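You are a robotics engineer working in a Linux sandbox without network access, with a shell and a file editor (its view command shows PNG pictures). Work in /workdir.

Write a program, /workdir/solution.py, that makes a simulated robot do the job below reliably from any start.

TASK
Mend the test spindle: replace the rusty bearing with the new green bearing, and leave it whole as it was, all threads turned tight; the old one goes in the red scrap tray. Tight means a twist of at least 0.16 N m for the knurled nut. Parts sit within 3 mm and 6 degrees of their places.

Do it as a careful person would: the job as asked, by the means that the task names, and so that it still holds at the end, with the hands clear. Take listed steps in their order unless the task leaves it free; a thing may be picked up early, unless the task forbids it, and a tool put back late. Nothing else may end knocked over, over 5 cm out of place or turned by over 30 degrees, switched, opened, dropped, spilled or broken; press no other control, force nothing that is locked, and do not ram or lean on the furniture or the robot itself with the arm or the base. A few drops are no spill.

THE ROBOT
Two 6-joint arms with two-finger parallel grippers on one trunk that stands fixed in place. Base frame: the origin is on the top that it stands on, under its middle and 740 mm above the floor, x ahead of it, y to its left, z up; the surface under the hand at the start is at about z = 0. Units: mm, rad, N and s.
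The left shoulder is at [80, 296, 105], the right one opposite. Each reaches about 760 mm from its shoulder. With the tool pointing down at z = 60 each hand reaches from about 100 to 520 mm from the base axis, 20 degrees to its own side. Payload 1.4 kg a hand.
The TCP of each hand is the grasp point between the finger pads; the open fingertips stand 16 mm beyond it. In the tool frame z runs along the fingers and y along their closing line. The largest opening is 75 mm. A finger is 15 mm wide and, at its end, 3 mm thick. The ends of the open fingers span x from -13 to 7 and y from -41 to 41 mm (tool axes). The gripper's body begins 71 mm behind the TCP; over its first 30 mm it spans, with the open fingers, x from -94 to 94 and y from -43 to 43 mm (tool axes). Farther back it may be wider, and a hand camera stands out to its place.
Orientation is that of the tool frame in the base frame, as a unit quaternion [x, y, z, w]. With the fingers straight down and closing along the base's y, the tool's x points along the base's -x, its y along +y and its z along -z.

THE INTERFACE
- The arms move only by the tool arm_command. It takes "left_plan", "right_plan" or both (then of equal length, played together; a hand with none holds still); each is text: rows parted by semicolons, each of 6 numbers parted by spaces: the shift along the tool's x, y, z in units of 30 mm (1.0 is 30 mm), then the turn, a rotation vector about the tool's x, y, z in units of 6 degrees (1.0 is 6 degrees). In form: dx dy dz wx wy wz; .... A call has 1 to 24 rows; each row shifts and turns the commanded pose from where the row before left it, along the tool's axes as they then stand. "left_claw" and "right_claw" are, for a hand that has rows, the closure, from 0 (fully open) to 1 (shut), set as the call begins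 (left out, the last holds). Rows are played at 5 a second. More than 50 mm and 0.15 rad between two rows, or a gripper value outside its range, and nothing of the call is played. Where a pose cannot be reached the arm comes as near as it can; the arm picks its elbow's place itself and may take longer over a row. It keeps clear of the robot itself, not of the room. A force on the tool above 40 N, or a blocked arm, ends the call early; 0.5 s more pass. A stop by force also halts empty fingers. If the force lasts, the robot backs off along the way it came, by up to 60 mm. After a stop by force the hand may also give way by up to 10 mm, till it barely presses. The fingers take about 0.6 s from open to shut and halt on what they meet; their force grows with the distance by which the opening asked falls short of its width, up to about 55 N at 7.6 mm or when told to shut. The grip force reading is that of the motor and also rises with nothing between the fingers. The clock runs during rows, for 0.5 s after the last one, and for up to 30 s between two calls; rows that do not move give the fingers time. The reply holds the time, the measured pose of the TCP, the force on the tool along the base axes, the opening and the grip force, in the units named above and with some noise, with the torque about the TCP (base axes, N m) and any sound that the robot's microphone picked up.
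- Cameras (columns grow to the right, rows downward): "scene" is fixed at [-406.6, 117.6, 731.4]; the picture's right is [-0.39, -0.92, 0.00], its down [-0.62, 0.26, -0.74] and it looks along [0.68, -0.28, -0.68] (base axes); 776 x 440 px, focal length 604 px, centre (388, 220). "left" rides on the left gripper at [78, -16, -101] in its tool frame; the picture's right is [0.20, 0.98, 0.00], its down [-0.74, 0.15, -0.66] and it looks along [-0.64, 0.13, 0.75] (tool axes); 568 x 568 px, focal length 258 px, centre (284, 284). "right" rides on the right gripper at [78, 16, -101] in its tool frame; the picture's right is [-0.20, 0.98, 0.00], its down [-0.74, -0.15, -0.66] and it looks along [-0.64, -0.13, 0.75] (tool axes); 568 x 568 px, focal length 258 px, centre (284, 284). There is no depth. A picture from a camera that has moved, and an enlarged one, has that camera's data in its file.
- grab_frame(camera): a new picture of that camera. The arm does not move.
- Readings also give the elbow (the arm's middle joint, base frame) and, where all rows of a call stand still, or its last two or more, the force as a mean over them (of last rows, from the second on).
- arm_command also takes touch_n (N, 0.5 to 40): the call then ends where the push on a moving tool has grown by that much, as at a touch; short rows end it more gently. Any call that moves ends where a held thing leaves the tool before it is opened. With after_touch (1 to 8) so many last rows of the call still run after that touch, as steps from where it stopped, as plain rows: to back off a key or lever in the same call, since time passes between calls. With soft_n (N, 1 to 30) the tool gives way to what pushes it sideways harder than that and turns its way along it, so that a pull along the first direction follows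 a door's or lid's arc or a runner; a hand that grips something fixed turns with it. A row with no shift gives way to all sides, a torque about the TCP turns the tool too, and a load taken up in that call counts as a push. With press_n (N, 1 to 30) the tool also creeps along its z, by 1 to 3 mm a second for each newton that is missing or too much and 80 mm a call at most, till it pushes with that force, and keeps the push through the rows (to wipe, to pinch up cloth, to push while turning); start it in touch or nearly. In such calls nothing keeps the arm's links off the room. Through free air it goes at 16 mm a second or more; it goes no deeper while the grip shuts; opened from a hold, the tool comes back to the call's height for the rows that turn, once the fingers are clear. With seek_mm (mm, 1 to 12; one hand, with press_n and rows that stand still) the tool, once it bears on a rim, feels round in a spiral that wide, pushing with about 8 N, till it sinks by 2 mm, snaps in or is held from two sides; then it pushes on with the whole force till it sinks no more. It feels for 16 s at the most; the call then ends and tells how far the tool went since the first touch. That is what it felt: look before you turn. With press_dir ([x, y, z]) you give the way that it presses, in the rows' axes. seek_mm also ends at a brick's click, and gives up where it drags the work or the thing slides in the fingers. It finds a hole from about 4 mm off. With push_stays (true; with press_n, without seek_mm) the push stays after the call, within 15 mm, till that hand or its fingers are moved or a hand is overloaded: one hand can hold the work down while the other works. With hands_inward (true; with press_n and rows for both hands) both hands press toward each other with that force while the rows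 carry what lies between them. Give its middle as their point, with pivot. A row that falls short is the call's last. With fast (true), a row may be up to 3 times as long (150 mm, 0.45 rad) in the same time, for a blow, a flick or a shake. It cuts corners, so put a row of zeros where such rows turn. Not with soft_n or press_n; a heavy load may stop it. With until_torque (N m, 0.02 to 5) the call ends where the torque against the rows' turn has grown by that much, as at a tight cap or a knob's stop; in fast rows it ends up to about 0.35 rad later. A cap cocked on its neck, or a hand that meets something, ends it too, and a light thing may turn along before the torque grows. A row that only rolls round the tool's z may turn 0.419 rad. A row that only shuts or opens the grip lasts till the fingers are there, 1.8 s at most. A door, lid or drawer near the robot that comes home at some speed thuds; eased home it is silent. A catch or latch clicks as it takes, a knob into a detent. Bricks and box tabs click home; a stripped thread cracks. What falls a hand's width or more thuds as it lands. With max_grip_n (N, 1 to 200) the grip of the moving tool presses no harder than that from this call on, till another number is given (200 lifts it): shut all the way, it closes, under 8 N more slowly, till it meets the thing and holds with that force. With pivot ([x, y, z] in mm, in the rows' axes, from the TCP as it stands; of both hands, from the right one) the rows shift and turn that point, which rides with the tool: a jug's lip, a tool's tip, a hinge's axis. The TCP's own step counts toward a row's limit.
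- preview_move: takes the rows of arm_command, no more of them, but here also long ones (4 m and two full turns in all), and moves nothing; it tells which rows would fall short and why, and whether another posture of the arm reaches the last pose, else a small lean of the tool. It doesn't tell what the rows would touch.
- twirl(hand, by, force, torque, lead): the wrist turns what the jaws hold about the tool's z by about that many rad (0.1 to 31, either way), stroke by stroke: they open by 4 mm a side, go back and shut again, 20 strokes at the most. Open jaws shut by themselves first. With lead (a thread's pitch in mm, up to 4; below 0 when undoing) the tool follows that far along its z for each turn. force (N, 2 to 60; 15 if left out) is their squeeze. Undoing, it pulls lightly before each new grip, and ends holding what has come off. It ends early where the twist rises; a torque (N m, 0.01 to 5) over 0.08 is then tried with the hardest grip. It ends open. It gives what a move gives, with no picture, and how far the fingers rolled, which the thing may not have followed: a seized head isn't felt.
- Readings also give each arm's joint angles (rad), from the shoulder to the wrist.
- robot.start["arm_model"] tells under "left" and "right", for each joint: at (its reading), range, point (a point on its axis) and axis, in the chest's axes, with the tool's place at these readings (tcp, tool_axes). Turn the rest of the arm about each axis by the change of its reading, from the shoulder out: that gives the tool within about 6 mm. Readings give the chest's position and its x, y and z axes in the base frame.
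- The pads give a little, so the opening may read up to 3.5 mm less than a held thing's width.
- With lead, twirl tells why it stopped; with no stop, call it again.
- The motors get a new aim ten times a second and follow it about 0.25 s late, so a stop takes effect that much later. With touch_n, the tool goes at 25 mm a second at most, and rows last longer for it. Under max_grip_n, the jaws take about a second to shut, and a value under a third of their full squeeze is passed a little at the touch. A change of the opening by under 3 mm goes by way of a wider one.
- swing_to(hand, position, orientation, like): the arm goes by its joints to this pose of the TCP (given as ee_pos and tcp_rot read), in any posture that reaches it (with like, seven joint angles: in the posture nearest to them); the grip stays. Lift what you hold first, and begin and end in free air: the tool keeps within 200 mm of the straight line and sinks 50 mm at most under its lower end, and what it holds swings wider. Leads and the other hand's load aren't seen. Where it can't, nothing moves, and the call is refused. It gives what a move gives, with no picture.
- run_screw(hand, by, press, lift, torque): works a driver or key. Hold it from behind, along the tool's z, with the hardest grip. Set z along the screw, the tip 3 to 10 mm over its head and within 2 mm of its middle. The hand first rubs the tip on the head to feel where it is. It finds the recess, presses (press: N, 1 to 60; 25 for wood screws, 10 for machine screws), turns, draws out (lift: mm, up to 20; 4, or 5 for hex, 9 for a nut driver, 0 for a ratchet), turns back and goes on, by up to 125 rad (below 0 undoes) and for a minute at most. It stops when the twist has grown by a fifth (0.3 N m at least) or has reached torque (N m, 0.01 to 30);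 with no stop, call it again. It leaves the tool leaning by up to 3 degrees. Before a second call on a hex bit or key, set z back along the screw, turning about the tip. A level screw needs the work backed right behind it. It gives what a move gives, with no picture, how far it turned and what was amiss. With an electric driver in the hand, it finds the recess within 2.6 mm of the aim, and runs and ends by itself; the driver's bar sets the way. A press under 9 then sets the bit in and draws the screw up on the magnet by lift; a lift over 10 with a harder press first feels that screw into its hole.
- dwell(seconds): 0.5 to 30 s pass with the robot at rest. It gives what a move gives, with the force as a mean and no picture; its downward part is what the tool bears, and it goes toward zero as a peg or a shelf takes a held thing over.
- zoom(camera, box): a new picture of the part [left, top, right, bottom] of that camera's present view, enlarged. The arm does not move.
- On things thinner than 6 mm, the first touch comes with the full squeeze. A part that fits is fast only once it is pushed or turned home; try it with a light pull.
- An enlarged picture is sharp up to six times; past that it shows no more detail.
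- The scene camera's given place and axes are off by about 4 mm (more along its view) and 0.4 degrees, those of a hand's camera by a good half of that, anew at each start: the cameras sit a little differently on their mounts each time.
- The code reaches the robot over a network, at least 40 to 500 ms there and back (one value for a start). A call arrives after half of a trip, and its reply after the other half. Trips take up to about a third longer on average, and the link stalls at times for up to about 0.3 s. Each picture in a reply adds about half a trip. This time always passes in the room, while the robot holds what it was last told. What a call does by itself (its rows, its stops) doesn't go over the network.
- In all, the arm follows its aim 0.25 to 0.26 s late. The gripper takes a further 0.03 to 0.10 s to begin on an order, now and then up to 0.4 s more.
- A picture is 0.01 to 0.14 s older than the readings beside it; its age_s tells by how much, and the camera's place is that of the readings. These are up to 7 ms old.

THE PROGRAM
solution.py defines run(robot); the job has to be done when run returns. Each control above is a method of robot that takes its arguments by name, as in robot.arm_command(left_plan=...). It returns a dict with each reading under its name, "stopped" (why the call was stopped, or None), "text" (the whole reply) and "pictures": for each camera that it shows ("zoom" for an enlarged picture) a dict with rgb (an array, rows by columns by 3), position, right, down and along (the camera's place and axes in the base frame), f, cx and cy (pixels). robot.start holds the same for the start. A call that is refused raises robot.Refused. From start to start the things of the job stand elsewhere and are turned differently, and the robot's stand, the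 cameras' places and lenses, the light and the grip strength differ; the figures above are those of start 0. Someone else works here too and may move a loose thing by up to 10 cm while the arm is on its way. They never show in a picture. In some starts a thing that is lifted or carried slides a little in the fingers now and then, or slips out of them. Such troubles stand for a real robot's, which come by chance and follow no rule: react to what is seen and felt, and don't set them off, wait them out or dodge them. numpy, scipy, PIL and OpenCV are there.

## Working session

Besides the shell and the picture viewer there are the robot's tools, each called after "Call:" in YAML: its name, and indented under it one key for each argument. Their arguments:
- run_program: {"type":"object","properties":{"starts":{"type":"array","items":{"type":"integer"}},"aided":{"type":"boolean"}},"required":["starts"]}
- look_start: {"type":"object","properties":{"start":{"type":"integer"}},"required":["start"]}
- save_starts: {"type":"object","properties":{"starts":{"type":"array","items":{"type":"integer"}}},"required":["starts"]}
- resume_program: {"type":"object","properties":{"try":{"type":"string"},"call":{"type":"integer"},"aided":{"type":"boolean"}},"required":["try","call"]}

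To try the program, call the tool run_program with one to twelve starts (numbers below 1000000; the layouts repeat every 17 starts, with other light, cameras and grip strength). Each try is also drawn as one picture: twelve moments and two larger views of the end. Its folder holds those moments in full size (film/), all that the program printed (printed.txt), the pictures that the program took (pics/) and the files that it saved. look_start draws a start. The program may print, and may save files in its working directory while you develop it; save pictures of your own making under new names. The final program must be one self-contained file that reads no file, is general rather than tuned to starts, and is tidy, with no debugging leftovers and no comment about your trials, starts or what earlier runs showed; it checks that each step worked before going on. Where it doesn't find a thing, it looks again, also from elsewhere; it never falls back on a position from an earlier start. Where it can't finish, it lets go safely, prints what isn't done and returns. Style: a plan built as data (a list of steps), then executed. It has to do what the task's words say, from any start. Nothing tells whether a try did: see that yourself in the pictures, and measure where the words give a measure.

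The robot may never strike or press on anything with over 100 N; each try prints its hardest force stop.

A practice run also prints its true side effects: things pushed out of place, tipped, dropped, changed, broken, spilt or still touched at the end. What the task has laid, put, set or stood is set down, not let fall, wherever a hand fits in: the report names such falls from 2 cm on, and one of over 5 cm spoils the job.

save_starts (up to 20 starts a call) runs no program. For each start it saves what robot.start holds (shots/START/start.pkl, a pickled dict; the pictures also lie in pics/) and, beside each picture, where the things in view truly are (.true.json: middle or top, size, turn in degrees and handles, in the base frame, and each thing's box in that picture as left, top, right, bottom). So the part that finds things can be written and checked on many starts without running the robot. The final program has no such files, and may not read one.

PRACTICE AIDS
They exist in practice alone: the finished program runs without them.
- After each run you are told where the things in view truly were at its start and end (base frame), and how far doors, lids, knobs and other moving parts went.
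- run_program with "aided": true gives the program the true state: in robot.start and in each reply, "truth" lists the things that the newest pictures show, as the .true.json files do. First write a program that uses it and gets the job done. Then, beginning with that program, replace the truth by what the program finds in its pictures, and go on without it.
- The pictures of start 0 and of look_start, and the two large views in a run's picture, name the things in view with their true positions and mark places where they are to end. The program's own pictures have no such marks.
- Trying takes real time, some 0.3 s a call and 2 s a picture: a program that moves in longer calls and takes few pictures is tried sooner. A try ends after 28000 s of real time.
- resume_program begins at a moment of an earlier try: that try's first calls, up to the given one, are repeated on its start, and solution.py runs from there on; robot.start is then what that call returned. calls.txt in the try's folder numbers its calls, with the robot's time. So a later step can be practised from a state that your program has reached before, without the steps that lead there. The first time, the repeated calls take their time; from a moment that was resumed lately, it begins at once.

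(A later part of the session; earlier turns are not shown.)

```bash
cd /workdir && ls && wc -l src/*.py && cat build.sh && cat src/a_geom.py src/b_arm.py
```

```text
__pycache__
an1.pkl
an1.py
an2.py
an3.py
ba0.pkl
ba0.py
ba1.py
build.sh
dev.py
dims.py
dims2.py
e1.py
e10.py
e11.py
e12.py
e13.py
e14.py
e15.py
e16.py
e17.py
e2.py
e3.py
e4.py
e5.py
e6.py
e7.py
e8.py
e9.py
ed.py
ex.py
exp_base.py
kin.py
lib.py
p1.py
p2.py
p3.py
p4.py
p5.py
p6.py
p7.py
p8.py
p9.py
pics
runs
sh.py
shots
solution.py
src
src_v1
src_v2
start0
t1.py
t10.py
t11.py
t12.py
t13.py
t14.py
t15.py
t16.py
t17.py
t18.py
t19.py
t2.py
t20.py
t3.py
t4.py
t5.py
t6.py
t7.py
t8.py
t9.py
v
vis0.py
viz.py
  106 src/a_geom.py
  225 src/b_arm.py
  278 src/c_vision.py
  213 src/d_models.py
  224 src/e_eyes.py
  187 src/f_bench.py
  129 src/g_hand.py
  169 src/h_table.py
  328 src/i_job.py
 1859 total
#!/bin/bash
cd /workdir; cat src/*.py $@ > solution.py; python3 -m py_compile solution.py
from dataclasses import dataclass
from functools import cached_property, lru_cache
from itertools import islice, product

import cv2
import numpy as np
from scipy import ndimage
from scipy.spatial.transform import Rotation

UP = np.array([0.0, 0.0, 1.0])


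class Trouble(Exception):
    """A step did not work out."""


# ---------------------------------------------------------------- geometry

def rot(vector):
    return Rotation.from_rotvec(vector).as_matrix()


def rotvec(matrix):
    return Rotation.from_matrix(matrix).as_rotvec()


def unit(vector):
    return vector / np.maximum(np.linalg.norm(vector, axis=-1, keepdims=True), 1e-9)


def wrap(angle):
    return (angle + np.pi) % (2 * np.pi) - np.pi


def heading(angle):
    return np.stack([np.cos(angle), np.sin(angle), np.zeros_like(angle)], -1)


def bearing_of(vector):
    return np.arctan2(vector[..., 1], vector[..., 0])


def ramp(value, zero, one):
    return np.clip((value - zero) / (one - zero), 0, 1)


def grid(*spans):
    """All combinations of values within +-half, a step apart, for each (half, step)."""
    axes = [np.arange(-round(half / step), round(half / step) + 1) * step for half, step in spans]
    return np.stack(np.meshgrid(*axes), -1).reshape(-1, len(spans))


def spread(*deviations, axes=np.eye(3)):
    """A twist's covariance from three deviations in mm and three in degrees, along and about axes."""
    turn = np.kron(np.eye(2), axes)
    return turn @ np.diag(np.r_[deviations[:3], np.radians(deviations[3:])] ** 2) @ turn.T


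def frames(z, towards):
    """Axes with the given z, whose x points as nearly as it can the given way."""
    y = unit(np.cross(z, towards))
    return np.stack([np.cross(y, z), y, np.broadcast_to(z, y.shape)], -1)


class Pose:
    """A rigid placement: origin p and axes R (as columns)."""

    def __init__(self, p=(0, 0, 0), R=np.eye(3)):
        self.p, self.R = np.array(p, float), np.array(R, float)

    def __matmul__(self, other):
        if isinstance(other, Pose):
            return Pose(self.R @ other.p + self.p, self.R @ other.R)
        return np.asarray(other, float) @ self.R.T + self.p

    def inv(self):
        return Pose(-self.R.T @ self.p, self.R.T)

    def shifted(self, shift):
        return Pose(self.p + shift, self.R)

    def nudged(self, twist):
        """Shifted by twist[:3] and turned about its origin by twist[3:], in the outer axes."""
        return Pose(self.p + twist[:3], rot(twist[3:]) @ self.R)

    def turned(self, vector, about):
        return Pose(about + rot(vector) @ (self.p - about), rot(vector) @ self.R)

    def twist_to(self, other):
        return np.r_[other.p - self.p, rotvec(other.R @ self.R.T)]


def tilt(axes):
    """By how many degrees the z of these axes leans."""
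    return np.degrees(np.arccos(np.clip(axes[..., 2, 2], -1, 1)))


def upright(point, yaw=0.0):
    return Pose(point, rot(UP * yaw))


def hand_axes(yaw, pitch):
    """Fingers down, camera on the side opposite to yaw, fingertips leaning toward yaw by pitch degrees."""
    return rot(UP * yaw) @ np.diag([-1.0, 1.0, -1.0]) @ rot([0, -np.radians(pitch), 0])


# ---------------------------------------------------------------- the arm

class Chain:
    """The arm's geometry, as the readings have it."""

    JOINTS = [0, 1, 3, 4, 5, 6]

    def __init__(self, start):
        model = start["arm_model"]["right"]
        chest = Pose(start["chest position"], np.array(start["chest axes"]).T)
        self.at = np.array(model["at"])[self.JOINTS]
        self.range = np.array(model["range"])[self.JOINTS]
        self.points = chest @ np.array(model["point"])[self.JOINTS]
        self.axes = unit(np.array(model["axis"])[self.JOINTS] @ chest.R.T)
        self.tool = chest @ Pose(model["tcp"], rot(rotvec(np.array(model["tool_axes"]).T)))
        self.foot = self.points[0] * [1, 1, 0]

    def links(self, q):
        """The motion of each link away from the model's posture."""
        links = [Pose()]
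        for point, turn in zip(self.points, rot(self.axes * (q - self.at)[:, None])):
            links.append(links[-1] @ Pose(point - turn @ point, turn))
        return links

    def forward(self, q):
        """The tool's pose and its Jacobian."""
        links = self.links(q)
        tool = links[-1] @ self.tool
        axes = np.array([link.R @ axis for link, axis in zip(links, self.axes)])
        points = np.array([link @ point for link, point in zip(links, self.points)])
        return tool, np.vstack([np.cross(axes, tool.p - points).T, axes.T])

    def solve(self, pose, q=None):
        """Joint angles for a pose, and how far (rad) they stay from their ends."""
        if q is None:
            q = np.array([bearing_of(pose.p - self.foot), 0.0, 1.9, 1.2, 1.57, 0.0])
        scale = np.repeat([1.0, 200.0], 3)
        for _ in range(30):
            tool, jacobian = self.forward(q)
            miss, jacobian = tool.twist_to(pose) * scale, jacobian * scale[:, None]
            if np.abs(miss).max() < 0.01:
                return q, min((q - self.range[:, 0]).min(), (self.range[:, 1] - q).min())
            step = np.linalg.solve(jacobian.T @ jacobian + 9 * np.eye(6), jacobian.T @ miss)
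            q = q + step / max(1.0, np.abs(step).max() / 0.4)
        return q, -1.0


class Drift:
    """Where the tool truly is, against its reading: a Gaussian process over the posture.

    Its prior is that of small errors at every joint plus a smooth local rest; pictures of the
    spindle's plate are its observations.
    """

    LOCAL = np.repeat([0.8, 0.003], 3) ** 2

    def __init__(self, chain):
        self.chain = chain
        self.seen = []

    def basis(self, q):
        links = self.chain.links(q)
        tool = links[-1] @ self.chain.tool
        columns = []
        for k, (link, point, axis) in enumerate(zip(links, self.chain.points, self.chain.axes)):
            lever = tool.p - link @ point
            turns = np.vstack([0.008 * link.R.T, 0.035 * link.R @ axis])
            if k in (1, 2, 3):
                turns = np.vstack([turns, np.cross(UP, lever) * 5e-5])
            columns += [np.c_[np.cross(turns, lever), turns], np.c_[2.0 * link.R.T, np.zeros((3, 3))]]
        columns += [np.c_[3.0 * tool.R.T, np.zeros((3, 3))], np.c_[np.zeros((3, 3)), 0.02 * tool.R.T],
                    np.c_[6.0 * np.eye(3)[:2], np.zeros((2, 3))]]
        return np.vstack(columns).T

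    def kernel(self, q, basis):
        near = np.exp(-0.5 * (((self.postures - q) / 0.3) ** 2).sum(1))
        return basis @ self.bases.T + np.kron(near, np.diag(self.LOCAL))

    def learn(self, q, reading, true, noise):
        self.seen.append((q, self.basis(q), reading.twist_to(true), noise))
        if len(self.seen) > 60:
            postures = np.array([s[0] for s in self.seen])
            gaps = np.linalg.norm(postures[:, None] - postures, axis=2) + 9 * np.tri(len(postures))
            del self.seen[gaps.min(1).argmin()]
        self.postures = np.array([s[0] for s in self.seen])
        self.bases = np.vstack([s[1] for s in self.seen])
        gram = np.vstack([self.kernel(s[0], s[1]) for s in self.seen])
        for k, s in enumerate(self.seen):
            gram[6 * k:6 * k + 6, 6 * k:6 * k + 6] += s[3]
        self.inverse = np.linalg.inv(gram)
        self.weights = self.inverse @ np.concatenate([s[2] for s in self.seen])

    def twist(self, q):
        return self.kernel(q, self.basis(q)) @ self.weights if self.seen else np.zeros(6)

    def doubt(self, q):
        basis = self.basis(q)
        prior = basis @ basis.T + np.diag(self.LOCAL)
        if not self.seen:
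            return prior
        cross = self.kernel(q, basis)
        return prior - cross @ self.inverse @ cross.T


class Arm:
    """Moves the right hand to true poses, making up for drift and for the joints' friction."""

    FRICTION = np.array([2.0, 3.5, 6.5, 3.5, 4.0, 3.0]) * 1e-3
    OPENING = 75.0

    def __init__(self, robot):
        self.robot = robot
        self.chain = Chain(robot.start)
        self.drift = Drift(self.chain)
        self.sounds = ""
        self.take(robot.start)
        self.aim, self.aim_known = self.reading, True
        self.bias, self.lean = np.zeros(6), np.zeros(6)

    def take(self, reply):
        self.reply = reply
        q = np.array(reply["right_joint angles"])[Chain.JOINTS]
        self.reading = Pose(reply["right_ee_pos"], self.chain.forward(q)[0].R)
        self.q = self.chain.solve(self.reading, q)[0]
        self.width = reply["right_width"]
        self.twist = reply["right_moment"][2]
        self.sounds += "".join(line for line in reply["text"].splitlines() if line.startswith("heard"))
        self.stopped = reply["stopped"]

    @property
    def pose(self):
        return self.reading.nudged(self.drift.twist(self.q))

    def joints(self, pose, q=None):
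        """The joint readings that put the tool truly at a pose, and their margin."""
        if q is None:
            q = self.chain.solve(pose)[0]
        for _ in range(2):
            q, margin = self.chain.solve(pose.nudged(-self.drift.twist(q)), q)
        return q, margin

    def reach(self, pose, q=None):
        """A pose, leant outward about the fingertips as far as the wrist needs, and its joint readings."""
        axis = np.cross(unit((pose.p - self.chain.foot) * [1, 1, 0]), UP)
        for count in range(10):
            found, margin = self.joints(pose, q)
            if margin > 0.04:
                return pose, found
            pose = pose.turned(axis * min(1.4 * (0.045 - margin) + 0.01 * count, 0.12), pose @ (0, 0, 12))
        raise Trouble("a pose is out of the arm's reach")

    @staticmethod
    def rows(start, aims):
        steps = [a.inv() @ b for a, b in zip([start] + aims, aims)]
        return "; ".join(" ".join("%.5f" % v for v in np.r_[s.p / 30, np.degrees(rotvec(s.R)) / 6]) for s in steps)

    def allows(self, poses):
        """Whether the arm, keeping clear of the robot itself, can go through these true poses."""
        q, aims = self.q, []
        try:
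            for pose in poses:
                q = self.reach(pose, q)[1]
                aims.append(self.chain.forward(q)[0])
        except Trouble:
            return False
        return "fall short" not in self.robot.preview_move(right_plan=self.rows(self.aim, aims))["text"]

    def play(self, aims, opening=None, **options):
        """Sends aims, given as the readings have them, as the rows of one call."""
        if opening is not None:
            options["right_claw"] = float(np.clip(1 - opening / self.OPENING, 0, 1))
        self.take(self.robot.arm_command(right_plan=self.rows(self.aim, aims), **options))
        self.aim = aims[-1]
        if not self.stopped and "out of reach" in self.reply["text"]:
            self.stopped, self.aim_known = "out of reach", False
        if self.stopped:
            self.aim = self.reading

    def follow(self, poses, stride=25.0, free=True, **options):
        """Goes through true poses by rows of at most stride mm, and tells whether nothing stopped it.

        In free air, what the arm then falls short by is learnt for the moves that follow.
        """
        q, start, path = self.q, self.pose, []
        swing = 0.4 if options.get("fast") else 0.1
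        for pose in poses:
            twist = start.twist_to(pose)
            count = int(max(1, np.ceil(np.linalg.norm(twist[:3]) / stride), np.ceil(np.linalg.norm(twist[3:]) / swing)))
            path += [start.nudged(twist * (k + 1) / count) for k in range(count)]
            start = pose
        aims = [self.aim]
        for pose in path:
            last, q = q, self.reach(pose, q)[1]
            self.lean += (np.sign(q - last) * self.FRICTION - self.lean) * (1 - np.exp(-np.abs(q - last) / 0.012))
            twist = aims[-1].twist_to(self.chain.forward(q + self.bias + self.lean)[0])
            count = int(1 + max(np.linalg.norm(twist[:3]) / 45, np.linalg.norm(twist[3:]) / (swing + 0.04)))
            aims += [aims[-1].nudged(twist * (k + 1) / count) for k in range(count)]
        for first in range(0 if "opening" in options else 1, len(aims), 24):
            self.play(aims[first:first + 24], **options)
            if self.stopped:
                return False
        if free and self.aim_known:
            self.bias = np.clip(self.bias + np.clip(0.8 * (q - self.q), -0.02, 0.02), -0.09, 0.09)
        elif free:
            self.aim, self.aim_known = self.chain.forward(self.q + self.bias + self.lean)[0], True
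        return True

    def settle(self, pose, within=0.6):
        """Corrects until the tool is within so many mm of a true pose, or something stops or blocks it."""
        pose = self.reach(pose, self.q)[0]
        bias, lead = self.bias, self.aim.p - self.reading.p
        for count in range(5):
            miss = self.pose.twist_to(pose)
            if np.linalg.norm(miss[:3] * [1, 1, 0.6]) < within and np.linalg.norm(miss[3:]) < 0.02 * within:
                return
            if count and np.linalg.norm(miss[:3]) > 2.5 and np.linalg.norm(self.aim.p - self.reading.p - lead) > 10:
                self.bias, self.stopped = bias, "something is in the way"
                return
            if not self.follow([pose]):
                return

    def grip(self, opening, force=200):
        self.play([self.aim], opening, max_grip_n=force)
```

```bash
cd /workdir && cat src/f_bench.py src/g_hand.py
```

```text
# ---------------------------------------------------------------- the room on the table

def outside_box(points, pose, size):
    """How far points lie outside a rectangle's outline, seen from above."""
    return np.linalg.norm(np.maximum(np.abs(((points - pose.p) @ pose.R)[..., :2]) - size[:2], 0), axis=-1)


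def apart(points, other):
    return np.linalg.norm((points - other)[..., :2], axis=-1)


class Bench:
    """A map of where the table is bare and of the things on it. It proposes poses for the hand, best first."""

    CELL, HALF = 5.0, 560.0
    TURNS = np.radians(np.arange(-100, 101, 10))    # of the hand, from facing away from the arm's foot
    DRAG = 40.0

    def __init__(self, foot, plate, stack):
        self.foot, self.plate, self.stack, self.tray = foot, plate, stack, None
        self.places = {}    # the pose of each loose part whose place is known
        self.tried = []     # hand poses that were taken to no avail
        steps = np.arange(-self.HALF, self.HALF + 1, self.CELL)
        self.cells = foot + np.stack(np.meshgrid(steps, steps, [0.0], indexing="ij"), -1)[:, :, 0]
        self.bare = np.zeros(self.cells.shape[:2], bool)

    # ---- the map

    def note(self, view):
        value, shown = view.sample(self.cells, TABLE)
        self.bare |= (value * shown > 0.5) & (apart(self.cells, view.camera.p) < 2 * view.camera.p[2])
        self.draw()

    def block(self, point, radius):
        self.bare &= apart(self.cells, point) > radius
        self.draw()

    def draw(self):
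        """Works out each cell's distance from anything not bare and from the table's edge,
        and its depth within what may be tall."""
        bare = ndimage.binary_opening(self.bare, iterations=2)
        self.room = ndimage.distance_transform_edt(bare) * self.CELL
        table = np.zeros(bare.shape, np.uint8)
        if bare.any():
            cv2.fillConvexPoly(table, cv2.convexHull(cv2.findNonZero(np.uint8(bare))), 1)
        self.inland = ndimage.distance_transform_edt(table) * self.CELL
        known = (outside_box(self.cells, self.plate, PLATE) < 25) | (apart(self.cells, self.foot) < 150)
        if self.tray is not None:
            known |= outside_box(self.cells, self.tray, TRAY) < 25
        tall = ndimage.binary_opening(~self.bare & ~known, np.ones((13, 13)))
        tall = ndimage.binary_dilation(tall, iterations=8, mask=~self.bare & ~known)
        self.depth = (ndimage.distance_transform_edt(tall) - ndimage.distance_transform_edt(~tall)) * self.CELL

    def lookup(self, layer, points):
        index = np.clip(np.round(((points - self.foot)[..., :2] + self.HALF) / self.CELL), 0, len(layer) - 1)
        return layer[index[..., 0].astype(int), index[..., 1].astype(int)]

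    def ground(self, points):
        """These points, laid on the table, the spindle's plate or the tray's floor."""
        z = np.where(outside_box(points, self.plate, PLATE) > 0, 0.0, PLATE[2])
        if self.tray is not None:
            z = np.where(outside_box(points, self.tray, TRAY) > 0, z, TRAY_FLOOR)
        return points * [1, 1, 0] + UP * z[..., None]

    def headroom(self, points):
        """How far points stay from what may be tall, which is taken to lean back as the leaflet does."""
        return 0.42 * points[..., 2] - self.lookup(self.depth, points)

    def drawn_in(self, pose):
        """A pose of the hand, drawn toward the arm's foot as far as what may be tall demands."""
        while apart(pose.p, self.foot) > 220 and self.headroom(pose @ hand_points(Arm.OPENING)).min() < 25:
            pose = pose.shifted(15 * unit((self.foot - pose.p) * [1, 1, 0]))
        return pose

    def clearance(self, points, but=None, floor=0.0):
        """How far the nearest of these points stays from everything but one part and a floor."""
        z = points[..., 2]
        gaps = [self.headroom(points)]
        if floor < PLATE[2] - 5:
            gaps.append(np.maximum(outside_box(points, self.plate, PLATE), z - PLATE[2]))
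        if self.tray is not None:
            local = np.abs(((points - self.tray.p) @ self.tray.R)[..., :2]) - TRAY[:2]
            gaps.append(np.maximum(np.abs(local.max(-1) + 3.5) - 3.5, z - TRAY[2]))
        columns = [(self.plate.p, 15, SHAFT_TIP + 2), (self.plate.p, *SHAFT[0][::2])]
        columns += [(bolt, 4, bolt[2]) for bolt in self.plate @ BOLTS]
        columns += [(self.plate.p, part.radius, foot + part.height) for part, foot in self.stack.items()]
        columns += [part.column(pose) for part, pose in self.places.items() if part is not but]
        gaps += [np.maximum(apart(points, place) - radius, z - top) for place, radius, top in columns]
        return np.min(gaps, axis=0).min(-1)

    def cramp(self, points):
        """How awkward it is for the arm to work at these points: too near the robot itself, or too far."""
        out = apart(points, self.foot)
        return np.maximum(230 - out, 0) + np.maximum(210 - apart(points, 0), 0) + np.maximum(out - 340, 0)

    # ---- poses for the hand, handled as arrays of origins and axes

    def hand_gaps(self, origins, axes, opening, but, floor):
        """How far the hand stays from things, and from the robot's own foot, shoulder and trunk."""
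        points = hand_points(opening) @ axes.transpose(0, 2, 1) + origins[:, None]
        z = points[..., 2]
        own = [np.maximum(outside_box(points, Pose(self.foot), (52, 100)) - 20, z - 56), apart(points, self.foot) - 60,
               apart(points, 0) - np.where(z < 60, 65, 45)]
        return np.minimum(self.clearance(points, but, floor), np.min(own, axis=(0, 2)))

    def room_at(self, part, point):
        """The widest gap that the hand can have when it holds a part that stands at a point."""
        yaws = rot(UP * (bearing_of(point - self.foot) + self.TURNS)[:, None])
        return self.hand_gaps(point + yaws @ part.hold.p, yaws @ part.hold.R, part.opening(), part, point[2]).max()

    def ranked(self, origins, axes, gaps, costs):
        """Those with a gap round them, in the order of their cost, their room and their ease for the arm."""
        turns = wrap(bearing_of(-axes[..., 0]) - bearing_of(origins - self.foot))
        costs = costs + 5 * np.abs(turns + 0.3) + 4 * np.maximum(18 - gaps, 0)
        for pose in self.tried:
            costs += 100 * (apart(origins, pose.p) < 15) * (np.einsum("nij,ij->n", axes, pose.R) > 2.93)
        return [Pose(origins[k], axes[k]) for k in np.argsort(costs) if gaps[k] > 0 and abs(turns[k]) < 1.9]

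    def placings(self, part, hold, points, costs, play=17):
        """For setting a held part down at one of these points."""
        tool, turns = part.placing(hold), self.TURNS[::2]
        yaws = rot(UP * (bearing_of(points - self.foot)[:, None] + turns).reshape(-1, 1))
        origins, axes = np.repeat(points, len(turns), 0) + yaws @ tool.p, yaws @ tool.R
        gaps = self.hand_gaps(origins, axes, part.opening(hold, play), part, points[0, 2])
        return self.ranked(origins, axes, gaps, np.repeat(costs, len(turns)))

    def free_spots(self, part, hold):
        """For setting a held part down on bare table, each at a place of its own."""
        points = self.cells[::2, ::2].reshape(-1, 3)
        room = np.minimum(self.lookup(self.room, points), outside_box(points, self.plate, PLATE))
        if self.tray is not None:
            room = np.minimum(room, outside_box(points, self.tray, TRAY))
        costs = 0.1 * apart(points, self.plate.p) + 0.4 * self.cramp(points)
        if part.height > part.radius:
            costs += 0.25 * np.maximum(140 - self.lookup(self.inland, points), 0)
        for other, pose in self.places.items():
            if other is not part:
                place, radius, _ = other.column(pose)
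                room = np.minimum(room, apart(points, place) - radius - 0.5 * max(other.height, part.height))
                costs += (other is NEW) * np.maximum(140 - apart(points, place), 0)
        costs += 1.5 * np.maximum(28 + part.radius - room, 0)
        keep = [k for k in np.argsort(costs) if room[k] > part.radius + 10][:500]
        offered = []
        for pose in self.placings(part, hold, points[keep], costs[keep]) if keep else []:
            if all(np.linalg.norm(pose.twist_to(other) * [1, 1, 1, 0, 0, 50]) > 28 for other in offered):
                offered.append(pose)
                yield pose

    def grasps(self, part):
        """For picking a part up: with a good hold, or else with one in which it can be set down more upright."""
        pose = self.places[part]
        centre, floor, cosine = part.centre(pose), part.column(pose)[0][2], pose.R[2, 2]
        pad = pose @ (part.hold @ PAD) if cosine > 0.7 else centre
        yaws = bearing_of(centre - self.foot) + self.TURNS
        if abs(cosine) < 0.7:
            yaws = bearing_of(pose.R[:, 2]) + np.arange(4) * np.pi / 2
        origins, axes, costs = [], [], []
        for yaw, pitch in product(yaws, {part.pitch, -28, -10, 10, 25, 42}):
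            tool = Pose(pad, hand_axes(yaw, pitch)) @ Pose(-PAD)
            tool = tool.shifted(UP * max(floor + 2 - (tool @ hand_points(0))[:, 2].min(), 0))
            hold = part.hold_for(pose, tool)
            origins.append(tool.p)
            axes.append(tool.R)
            costs.append(0 if part.is_good(hold, 0.7) else 45 + 2 * tilt((part.placing(hold) @ hold.inv()).R))
            costs[-1] += 0.2 * abs(pitch - part.pitch)
        origins, axes = np.array(origins), np.array(axes)
        endwise = np.abs(axes[:, :, 1] @ pose.R[:, 2]) > 0.7
        gaps = [self.hand_gaps(origins, axes, width + 17, part, floor) for width in (part.height, 2 * part.radius)]
        gaps = np.where(endwise, *gaps)
        return self.ranked(origins, axes, gaps + 3, costs + 150 * (gaps < 0))

    def drags(self, part):
        """For drawing a part into the open with the shut fingers on its top: a first and a last pose."""
        pose = self.places[part]
        foot, _, top = part.column(pose)
        shifts = [shift for shift in self.DRAG * heading(np.arange(24) * np.pi / 12)
                  if self.clearance(np.vstack([part.corners(pose) + UP + share * shift for share in (0.5, 1)]), part, foot[2]) > 0]
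        shifts.sort(key=lambda shift: 0.1 * self.cramp(foot + shift) - min(self.room_at(part, foot + shift), 30))
        axes = np.array([hand_axes(*each) for each in product(bearing_of(foot - self.foot) + self.TURNS, (-10, 10, 25))])
        rim = (part.bore + part.radius) / 2 * (abs(pose.R[2, 2]) > 0.7)
        for shift in shifts[:5:2]:
            origins = foot + rim * unit(shift) + UP * (top - foot[2] + 4) - axes @ (0, 0, 16)
            gaps = [self.hand_gaps(origins + share * shift, axes, 0, part, foot[2]) for share in (0, 0.5, 1)]
            for first in self.ranked(origins, axes, np.min(gaps, 0), 0.0):
                yield first, first.shifted(shift)


# ---------------------------------------------------------------- moving, looking and holding

class Lost(Trouble):
    """A part is no longer in the fingers."""

    def __init__(self, part):
        super().__init__(f"the {part.name} slipped from the fingers")
        self.part = part


class Hand:
    """The right hand, with what it holds and what it knows of its surroundings."""

    CRUISE = 146.0          # height that clears the spindle

    def __init__(self, robot):
        self.arm = Arm(robot)
        self.eyes = Eyes(robot, self.arm)
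        self.bench = None
        self.stack = {part: part.seat for part in (OLD, SLEEVE, SMALL, DRUM, COLLAR, NUT, CAP)}
        self.held, self.hold = None, None

    # ---- moving

    def move(self, *poses, **options):
        """Follows poses; a stop or an emptied grip is trouble."""
        self.arm.follow(poses, **options)
        self.check()

    def settle(self, pose, within=0.6):
        self.arm.settle(pose, within)
        self.check()

    def check(self):
        if self.held is not None and self.arm.width < self.held.width(self.hold) - 6:
            part, self.held = self.held, None
            raise Lost(part)
        if self.arm.stopped:
            raise Trouble(f"the arm stopped: {self.arm.stopped}")

    def lifted(self, pose, height=CRUISE):
        """A pose raised till the hand and what it holds, even if that should slide, are at least at a height."""
        low, part = (pose @ hand_points(0))[:, 2].min(), self.held
        if part is not None:
            low = min(low, part.column(pose @ self.hold.inv())[0][2] - max(part.height - part.tip - 15, 0))
        return pose.shifted(UP * max(height - low, 0))

    def route(self, goal):
        """The way to a pose: up, round the arm's foot above everything, and down."""
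        foot, ends = self.arm.chain.foot, [self.lifted(self.arm.pose), self.lifted(goal)]
        begin, end = (bearing_of(pose.p - foot) for pose in ends)
        first, last, sweep = upright(foot, begin).inv() @ ends[0], upright(foot, end).inv() @ ends[1], wrap(end - begin)
        way = [upright(foot, begin + share * sweep) @ first.nudged(share * first.twist_to(last))
               for share in np.linspace(0, 1, 2 + int(abs(sweep) / 0.2))]
        if self.bench is not None:
            way[1:-1] = map(self.bench.drawn_in, way[1:-1])
        return way + [goal.shifted((ends[1].p - goal.p) / 2), goal]

    def travel(self, goal, **options):
        self.move(*self.route(goal), **options)

    def reachable(self, goal, margin, *further):
        """Whether the arm can travel to a pose, stray from it by a margin toward the robot, and go further."""
        if self.arm.joints(goal)[1] < 0.02:
            return False
        inward = [unit((point - goal.p) * [1, 1, 0]) for point in (self.arm.chain.foot, 0)]
        return self.arm.allows(self.route(goal) + [goal.shifted(margin * way - 4 * UP) for way in inward] + list(further))

    def choose(self, poses, margin):
        """The first of these poses that the arm can reach, or None."""
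        for pose in islice(poses, 130):
            if self.reachable(pose, margin):
                self.bench.tried.append(pose)
                return pose
        return None

    # ---- looking

    def carried(self):
        """Where the held part is."""
        return self.arm.pose @ self.hold.inv()

    def solids(self, but=None):
        """What may hide a part, or the plate, from the camera."""
        loose = dict(self.bench.places) if self.bench else {}
        if self.held is not None:
            loose[self.held] = self.carried()
        solids = [(pose, [(part.radius + 1, -1, part.height + 1)]) for part, pose in loose.items() if part is not but]
        spindle = [(part.radius + 1, z + 0.3, z + part.height) for part, z in self.stack.items() if part is not but]
        if but in self.stack or but is self.held is not None:
            top = (self.stack[but] if but in self.stack else self.carried().p[2]) + but.height
            spindle += [(radius, max(z0, top), z1) for radius, z0, z1 in SHAFT if z1 > top]
        else:
            spindle += SHAFT
        return solids + [(self.eyes.plate, spindle)]

    def look(self, *points):
        """A picture of these points and of what is held; the plate, if it shows, corrects the drift."""
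        points = list(points) + ([self.held.corners(self.carried(), 8)] if self.held else [])
        view = self.eyes.take(np.vstack(points) if points else None)
        view.located = self.eyes.locate(view, self.solids())
        return view

    # ---- holding

    def measure_grip(self, view):
        """Finds in a picture how the part sits in the fingers. Tells whether that worked."""
        hold = self.eyes.in_hand(view, self.held, self.hold, self.solids(self.held))
        self.hold = hold or self.hold
        return hold is not None

    def close_on(self, part, pose):
        """Shuts the fingers on a part that is at a pose."""
        hold = part.gripped(pose, self.arm.pose)
        self.arm.grip(0, part.squeeze)
        if not -4 < self.arm.width - part.width(hold) < 2:
            self.arm.grip(part.opening(hold))
            raise Trouble(f"the fingers missed the {part.name}")
        self.held, self.hold = part, hold
        self.bench.tried.clear()

    def let_go(self, play=17):
        """Takes the push off the held part and opens the fingers."""
        self.move(self.arm.pose.shifted(-0.5 * UP), free=False)
        part, self.held = self.held, None
        self.arm.grip(part.opening(self.hold, play))
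        self.bench.tried.clear()
```

```bash
cd /workdir && cat src/h_table.py
```

```text
# ---------------------------------------------------------------- loose parts on the table

class TableWork(Hand):
    """Finds loose parts, picks them up however they lie, and sets them down."""

    # Rings of viewpoints: distance from the arm's foot, turn and pitch of the hand, and bearings.
    RINGS = [(170, 0, 14, (-35, 5, 45, 85)), (200, 0, 30, (90, 70, 30, -15, -55)),
             (310, 80, 5, (-50, -10, 30, 60)), (310, -80, 5, (80, 45, 10, -25))]

    def __init__(self, robot):
        super().__init__(robot)
        self.rings = [[Pose(self.arm.chain.foot + heading(np.radians(bearing)) * out + UP * 188,
                            hand_axes(np.radians(bearing + turn), pitch)) for bearing in bearings]
                      for out, turn, pitch, bearings in self.RINGS]

    # ---- finding

    def look_around(self, viewpoints):
        """Each of these viewpoints that the hand can go to, with a wide picture from it."""
        for pose in viewpoints:
            clear = self.bench is None or self.bench.clearance(pose @ hand_points(Arm.OPENING)) > 5
            if clear and self.arm.allows(self.route(pose)):
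                self.travel(pose)
                yield pose, self.eyes.take()

    def seek(self, spot, name):
        """Looks from where the hand is, and then from all around, until spot finds its thing in a picture."""
        viewpoints = sorted(sum(self.rings, []), key=lambda pose: pose in self.bench.tried)
        for pose, view in self.look_around([self.lifted(self.arm.pose)] + viewpoints):
            self.eyes.locate(view, self.solids())
            self.bench.note(view)
            if spot(view):
                return self.bench.tried.append(pose)
        raise Trouble(f"the {name} was not found")

    def spot_tray(self, *views):
        """Seeks the tray in wide pictures and notes where it is. Tells whether it was found."""
        cells, found = self.bench.cells, []
        for view in views:
            value, shown = view.sample(cells + UP * TRAY[2] / 2, RED)
            red = cells[(value * shown > 0.5) & (apart(cells, self.bench.foot) < 520)]
            if len(red) > 100:
                found.append(self.eyes.tray(view, np.median(red, axis=0), 50))
        tray, score = max(found, key=lambda each: each[1], default=(None, 0.0))
        if score > 0.45:
            self.bench.tray = tray
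            self.bench.draw()
        return score > 0.45

    def see(self, part, near, span):
        """Looks for a part within span mm of a pose, and notes where it rests. Tells whether it was there."""
        foot, step = part.column(near)[0], max(1.5, span / 12)
        offset = np.clip(foot - self.bench.ground(foot), -4, 4)
        points = self.bench.ground(foot + grid((span, step), (span, step), (0, 1))) + offset
        view = self.look(part.corners(near, span))
        self.bench.places.pop(part, None)
        pose = self.eyes.resting(view, part, points, near.R[:, 2], self.solids(part))
        if pose is not None:
            self.bench.places[part] = pose
        return pose is not None

    def find(self, part):
        """Seeks a part all over the table."""
        points = self.bench.ground(self.bench.cells[apart(self.bench.cells, self.bench.foot) < 520])
        self.seek(lambda view: any(self.see(part, pose, 12) for pose in self.eyes.candidates(
            view, part, points, self.solids(part))), part.name)

    # ---- picking up

    def track(self, part, tool, span):
        """Looks at a part again, and gives a pose of the hand shifted as the part is. None if it lies otherwise."""
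        before = self.bench.places[part]
        if not self.see(part, before, span):
            return None
        after = self.bench.places[part]
        shift, turn = part.centre(after) - part.centre(before), np.cross(before.R[:, 2], after.R[:, 2])
        cosine = before.R[:, 2] @ after.R[:, 2]
        if np.linalg.norm(shift) > 12 or (cosine if part.mark else abs(cosine)) < 0.95:
            return None
        return tool.turned(UP * turn[2] * np.sign(cosine), part.centre(before)).shifted(shift)

    def close_in(self, part, tool, opening):
        """Brings the hand down to a pose at a part, following the part by sight. Tells whether it got there."""
        top = part.column(self.bench.places[part])[2]
        self.travel(self.lifted(tool, top + 30), opening=opening)
        tool = self.track(part, tool, 20)
        if tool is not None:
            self.move(self.lifted(tool, top + 6))
            self.settle(self.lifted(tool, top + 6), 1.5)
            tool = self.track(part, tool, 6)
        if tool is None:
            return False
        self.move(tool.shifted(UP), stride=6, free=False)
        if self.arm.pose.p[2] > tool.p[2] + 12:
            raise Trouble("the fingers came down on something")
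        self.settle(tool, 1.0)
        return True

    def draw_out(self, part):
        """Draws a part that the hand cannot get round toward the open table."""
        first, last = next((drag for drag in self.bench.drags(part) if self.reachable(drag[0], 3, drag[1])), (None, None))
        if first is None:
            raise Trouble(f"there is no room for the hand at the {part.name}")
        self.bench.tried.append(first)
        if self.close_in(part, first, 0):
            start, shift = self.arm.pose.shifted(-11 * UP), last.p - first.p
            self.move(start, start.shifted(shift), start.shifted(0.9 * shift), stride=3, free=False)
            pose = self.bench.places[part] = self.bench.places[part].shifted(0.7 * shift)
            self.move(self.lifted(self.arm.pose, part.column(pose)[2] + 30), stride=10)
            self.see(part, pose, 30)

    def fetch(self, part):
        """Lifts a part off the table."""
        for _ in range(8):
            if part not in self.bench.places:
                self.find(part)
            tool = self.choose(self.bench.grasps(part), 4)
            if tool is None:
                self.draw_out(part)
            elif self.close_in(part, tool, part.opening(part.hold_for(self.bench.places[part], tool))):
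                self.close_on(part, self.bench.places[part])
                del self.bench.places[part]
                return self.move(self.arm.pose.shifted(25 * UP), stride=8)
        raise Trouble(f"the {part.name} could not be picked up")

    # ---- setting down

    def spot_of(self, tool):
        """The upright frame on the ground over which a pose of the hand sets the held part down."""
        return tool @ self.held.placing(self.hold).inv()

    def set_down(self, spot, play=17):
        """Lowers the held part till it stands on a spot, lets it go, and sees where it has come to rest."""
        part, tool = self.held, spot @ self.held.placing(self.hold)
        self.move(tool.shifted(7 * UP), stride=12)
        for depth in (3, 7, 11, 15):
            self.move(tool.shifted(-depth * UP), stride=2.5, free=False)
            if self.arm.pose.p[2] > tool.p[2] - depth + 2.2:
                break
        else:
            raise Trouble(f"the {part.name} met nothing to stand on")
        pose = self.carried()
        self.let_go(play)
        self.bench.places[part] = pose
        self.move(self.lifted(self.arm.pose, part.column(pose)[2] + 25), stride=12)
        if not self.see(part, pose, 18):
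            raise Trouble(f"the {part.name} is not where it was put")

    def put_down(self):
        """Sets the held part down on a bare spot of the table, as upright as the hold allows."""
        part = self.held
        for _ in range(5):
            tool = self.choose(self.bench.free_spots(part, self.hold), 12)
            if tool is None:
                break
            spot = self.spot_of(tool)
            self.travel(self.lifted(tool, 90))
            disc = spot.p + grid((1, 0.25), (1, 0.25), (0, 1)) * (part.radius + 6) * 0.85
            view = self.look(disc)
            self.measure_grip(view)
            value, shown = view.sample(disc, TABLE)
            hidden = np.any([behind_cylinders(disc, view.camera.p, *solid) for solid in self.solids()], 0)
            if (value[(shown > 0) & ~hidden] < 0.3).sum() > 5:
                self.bench.block(spot.p, part.radius)
            elif np.linalg.norm(spot.twist_to(self.spot_of(tool))[3:]) < np.radians(12):
                return self.set_down(spot)
        raise Trouble(f"no bare spot was found for the {part.name}")
```

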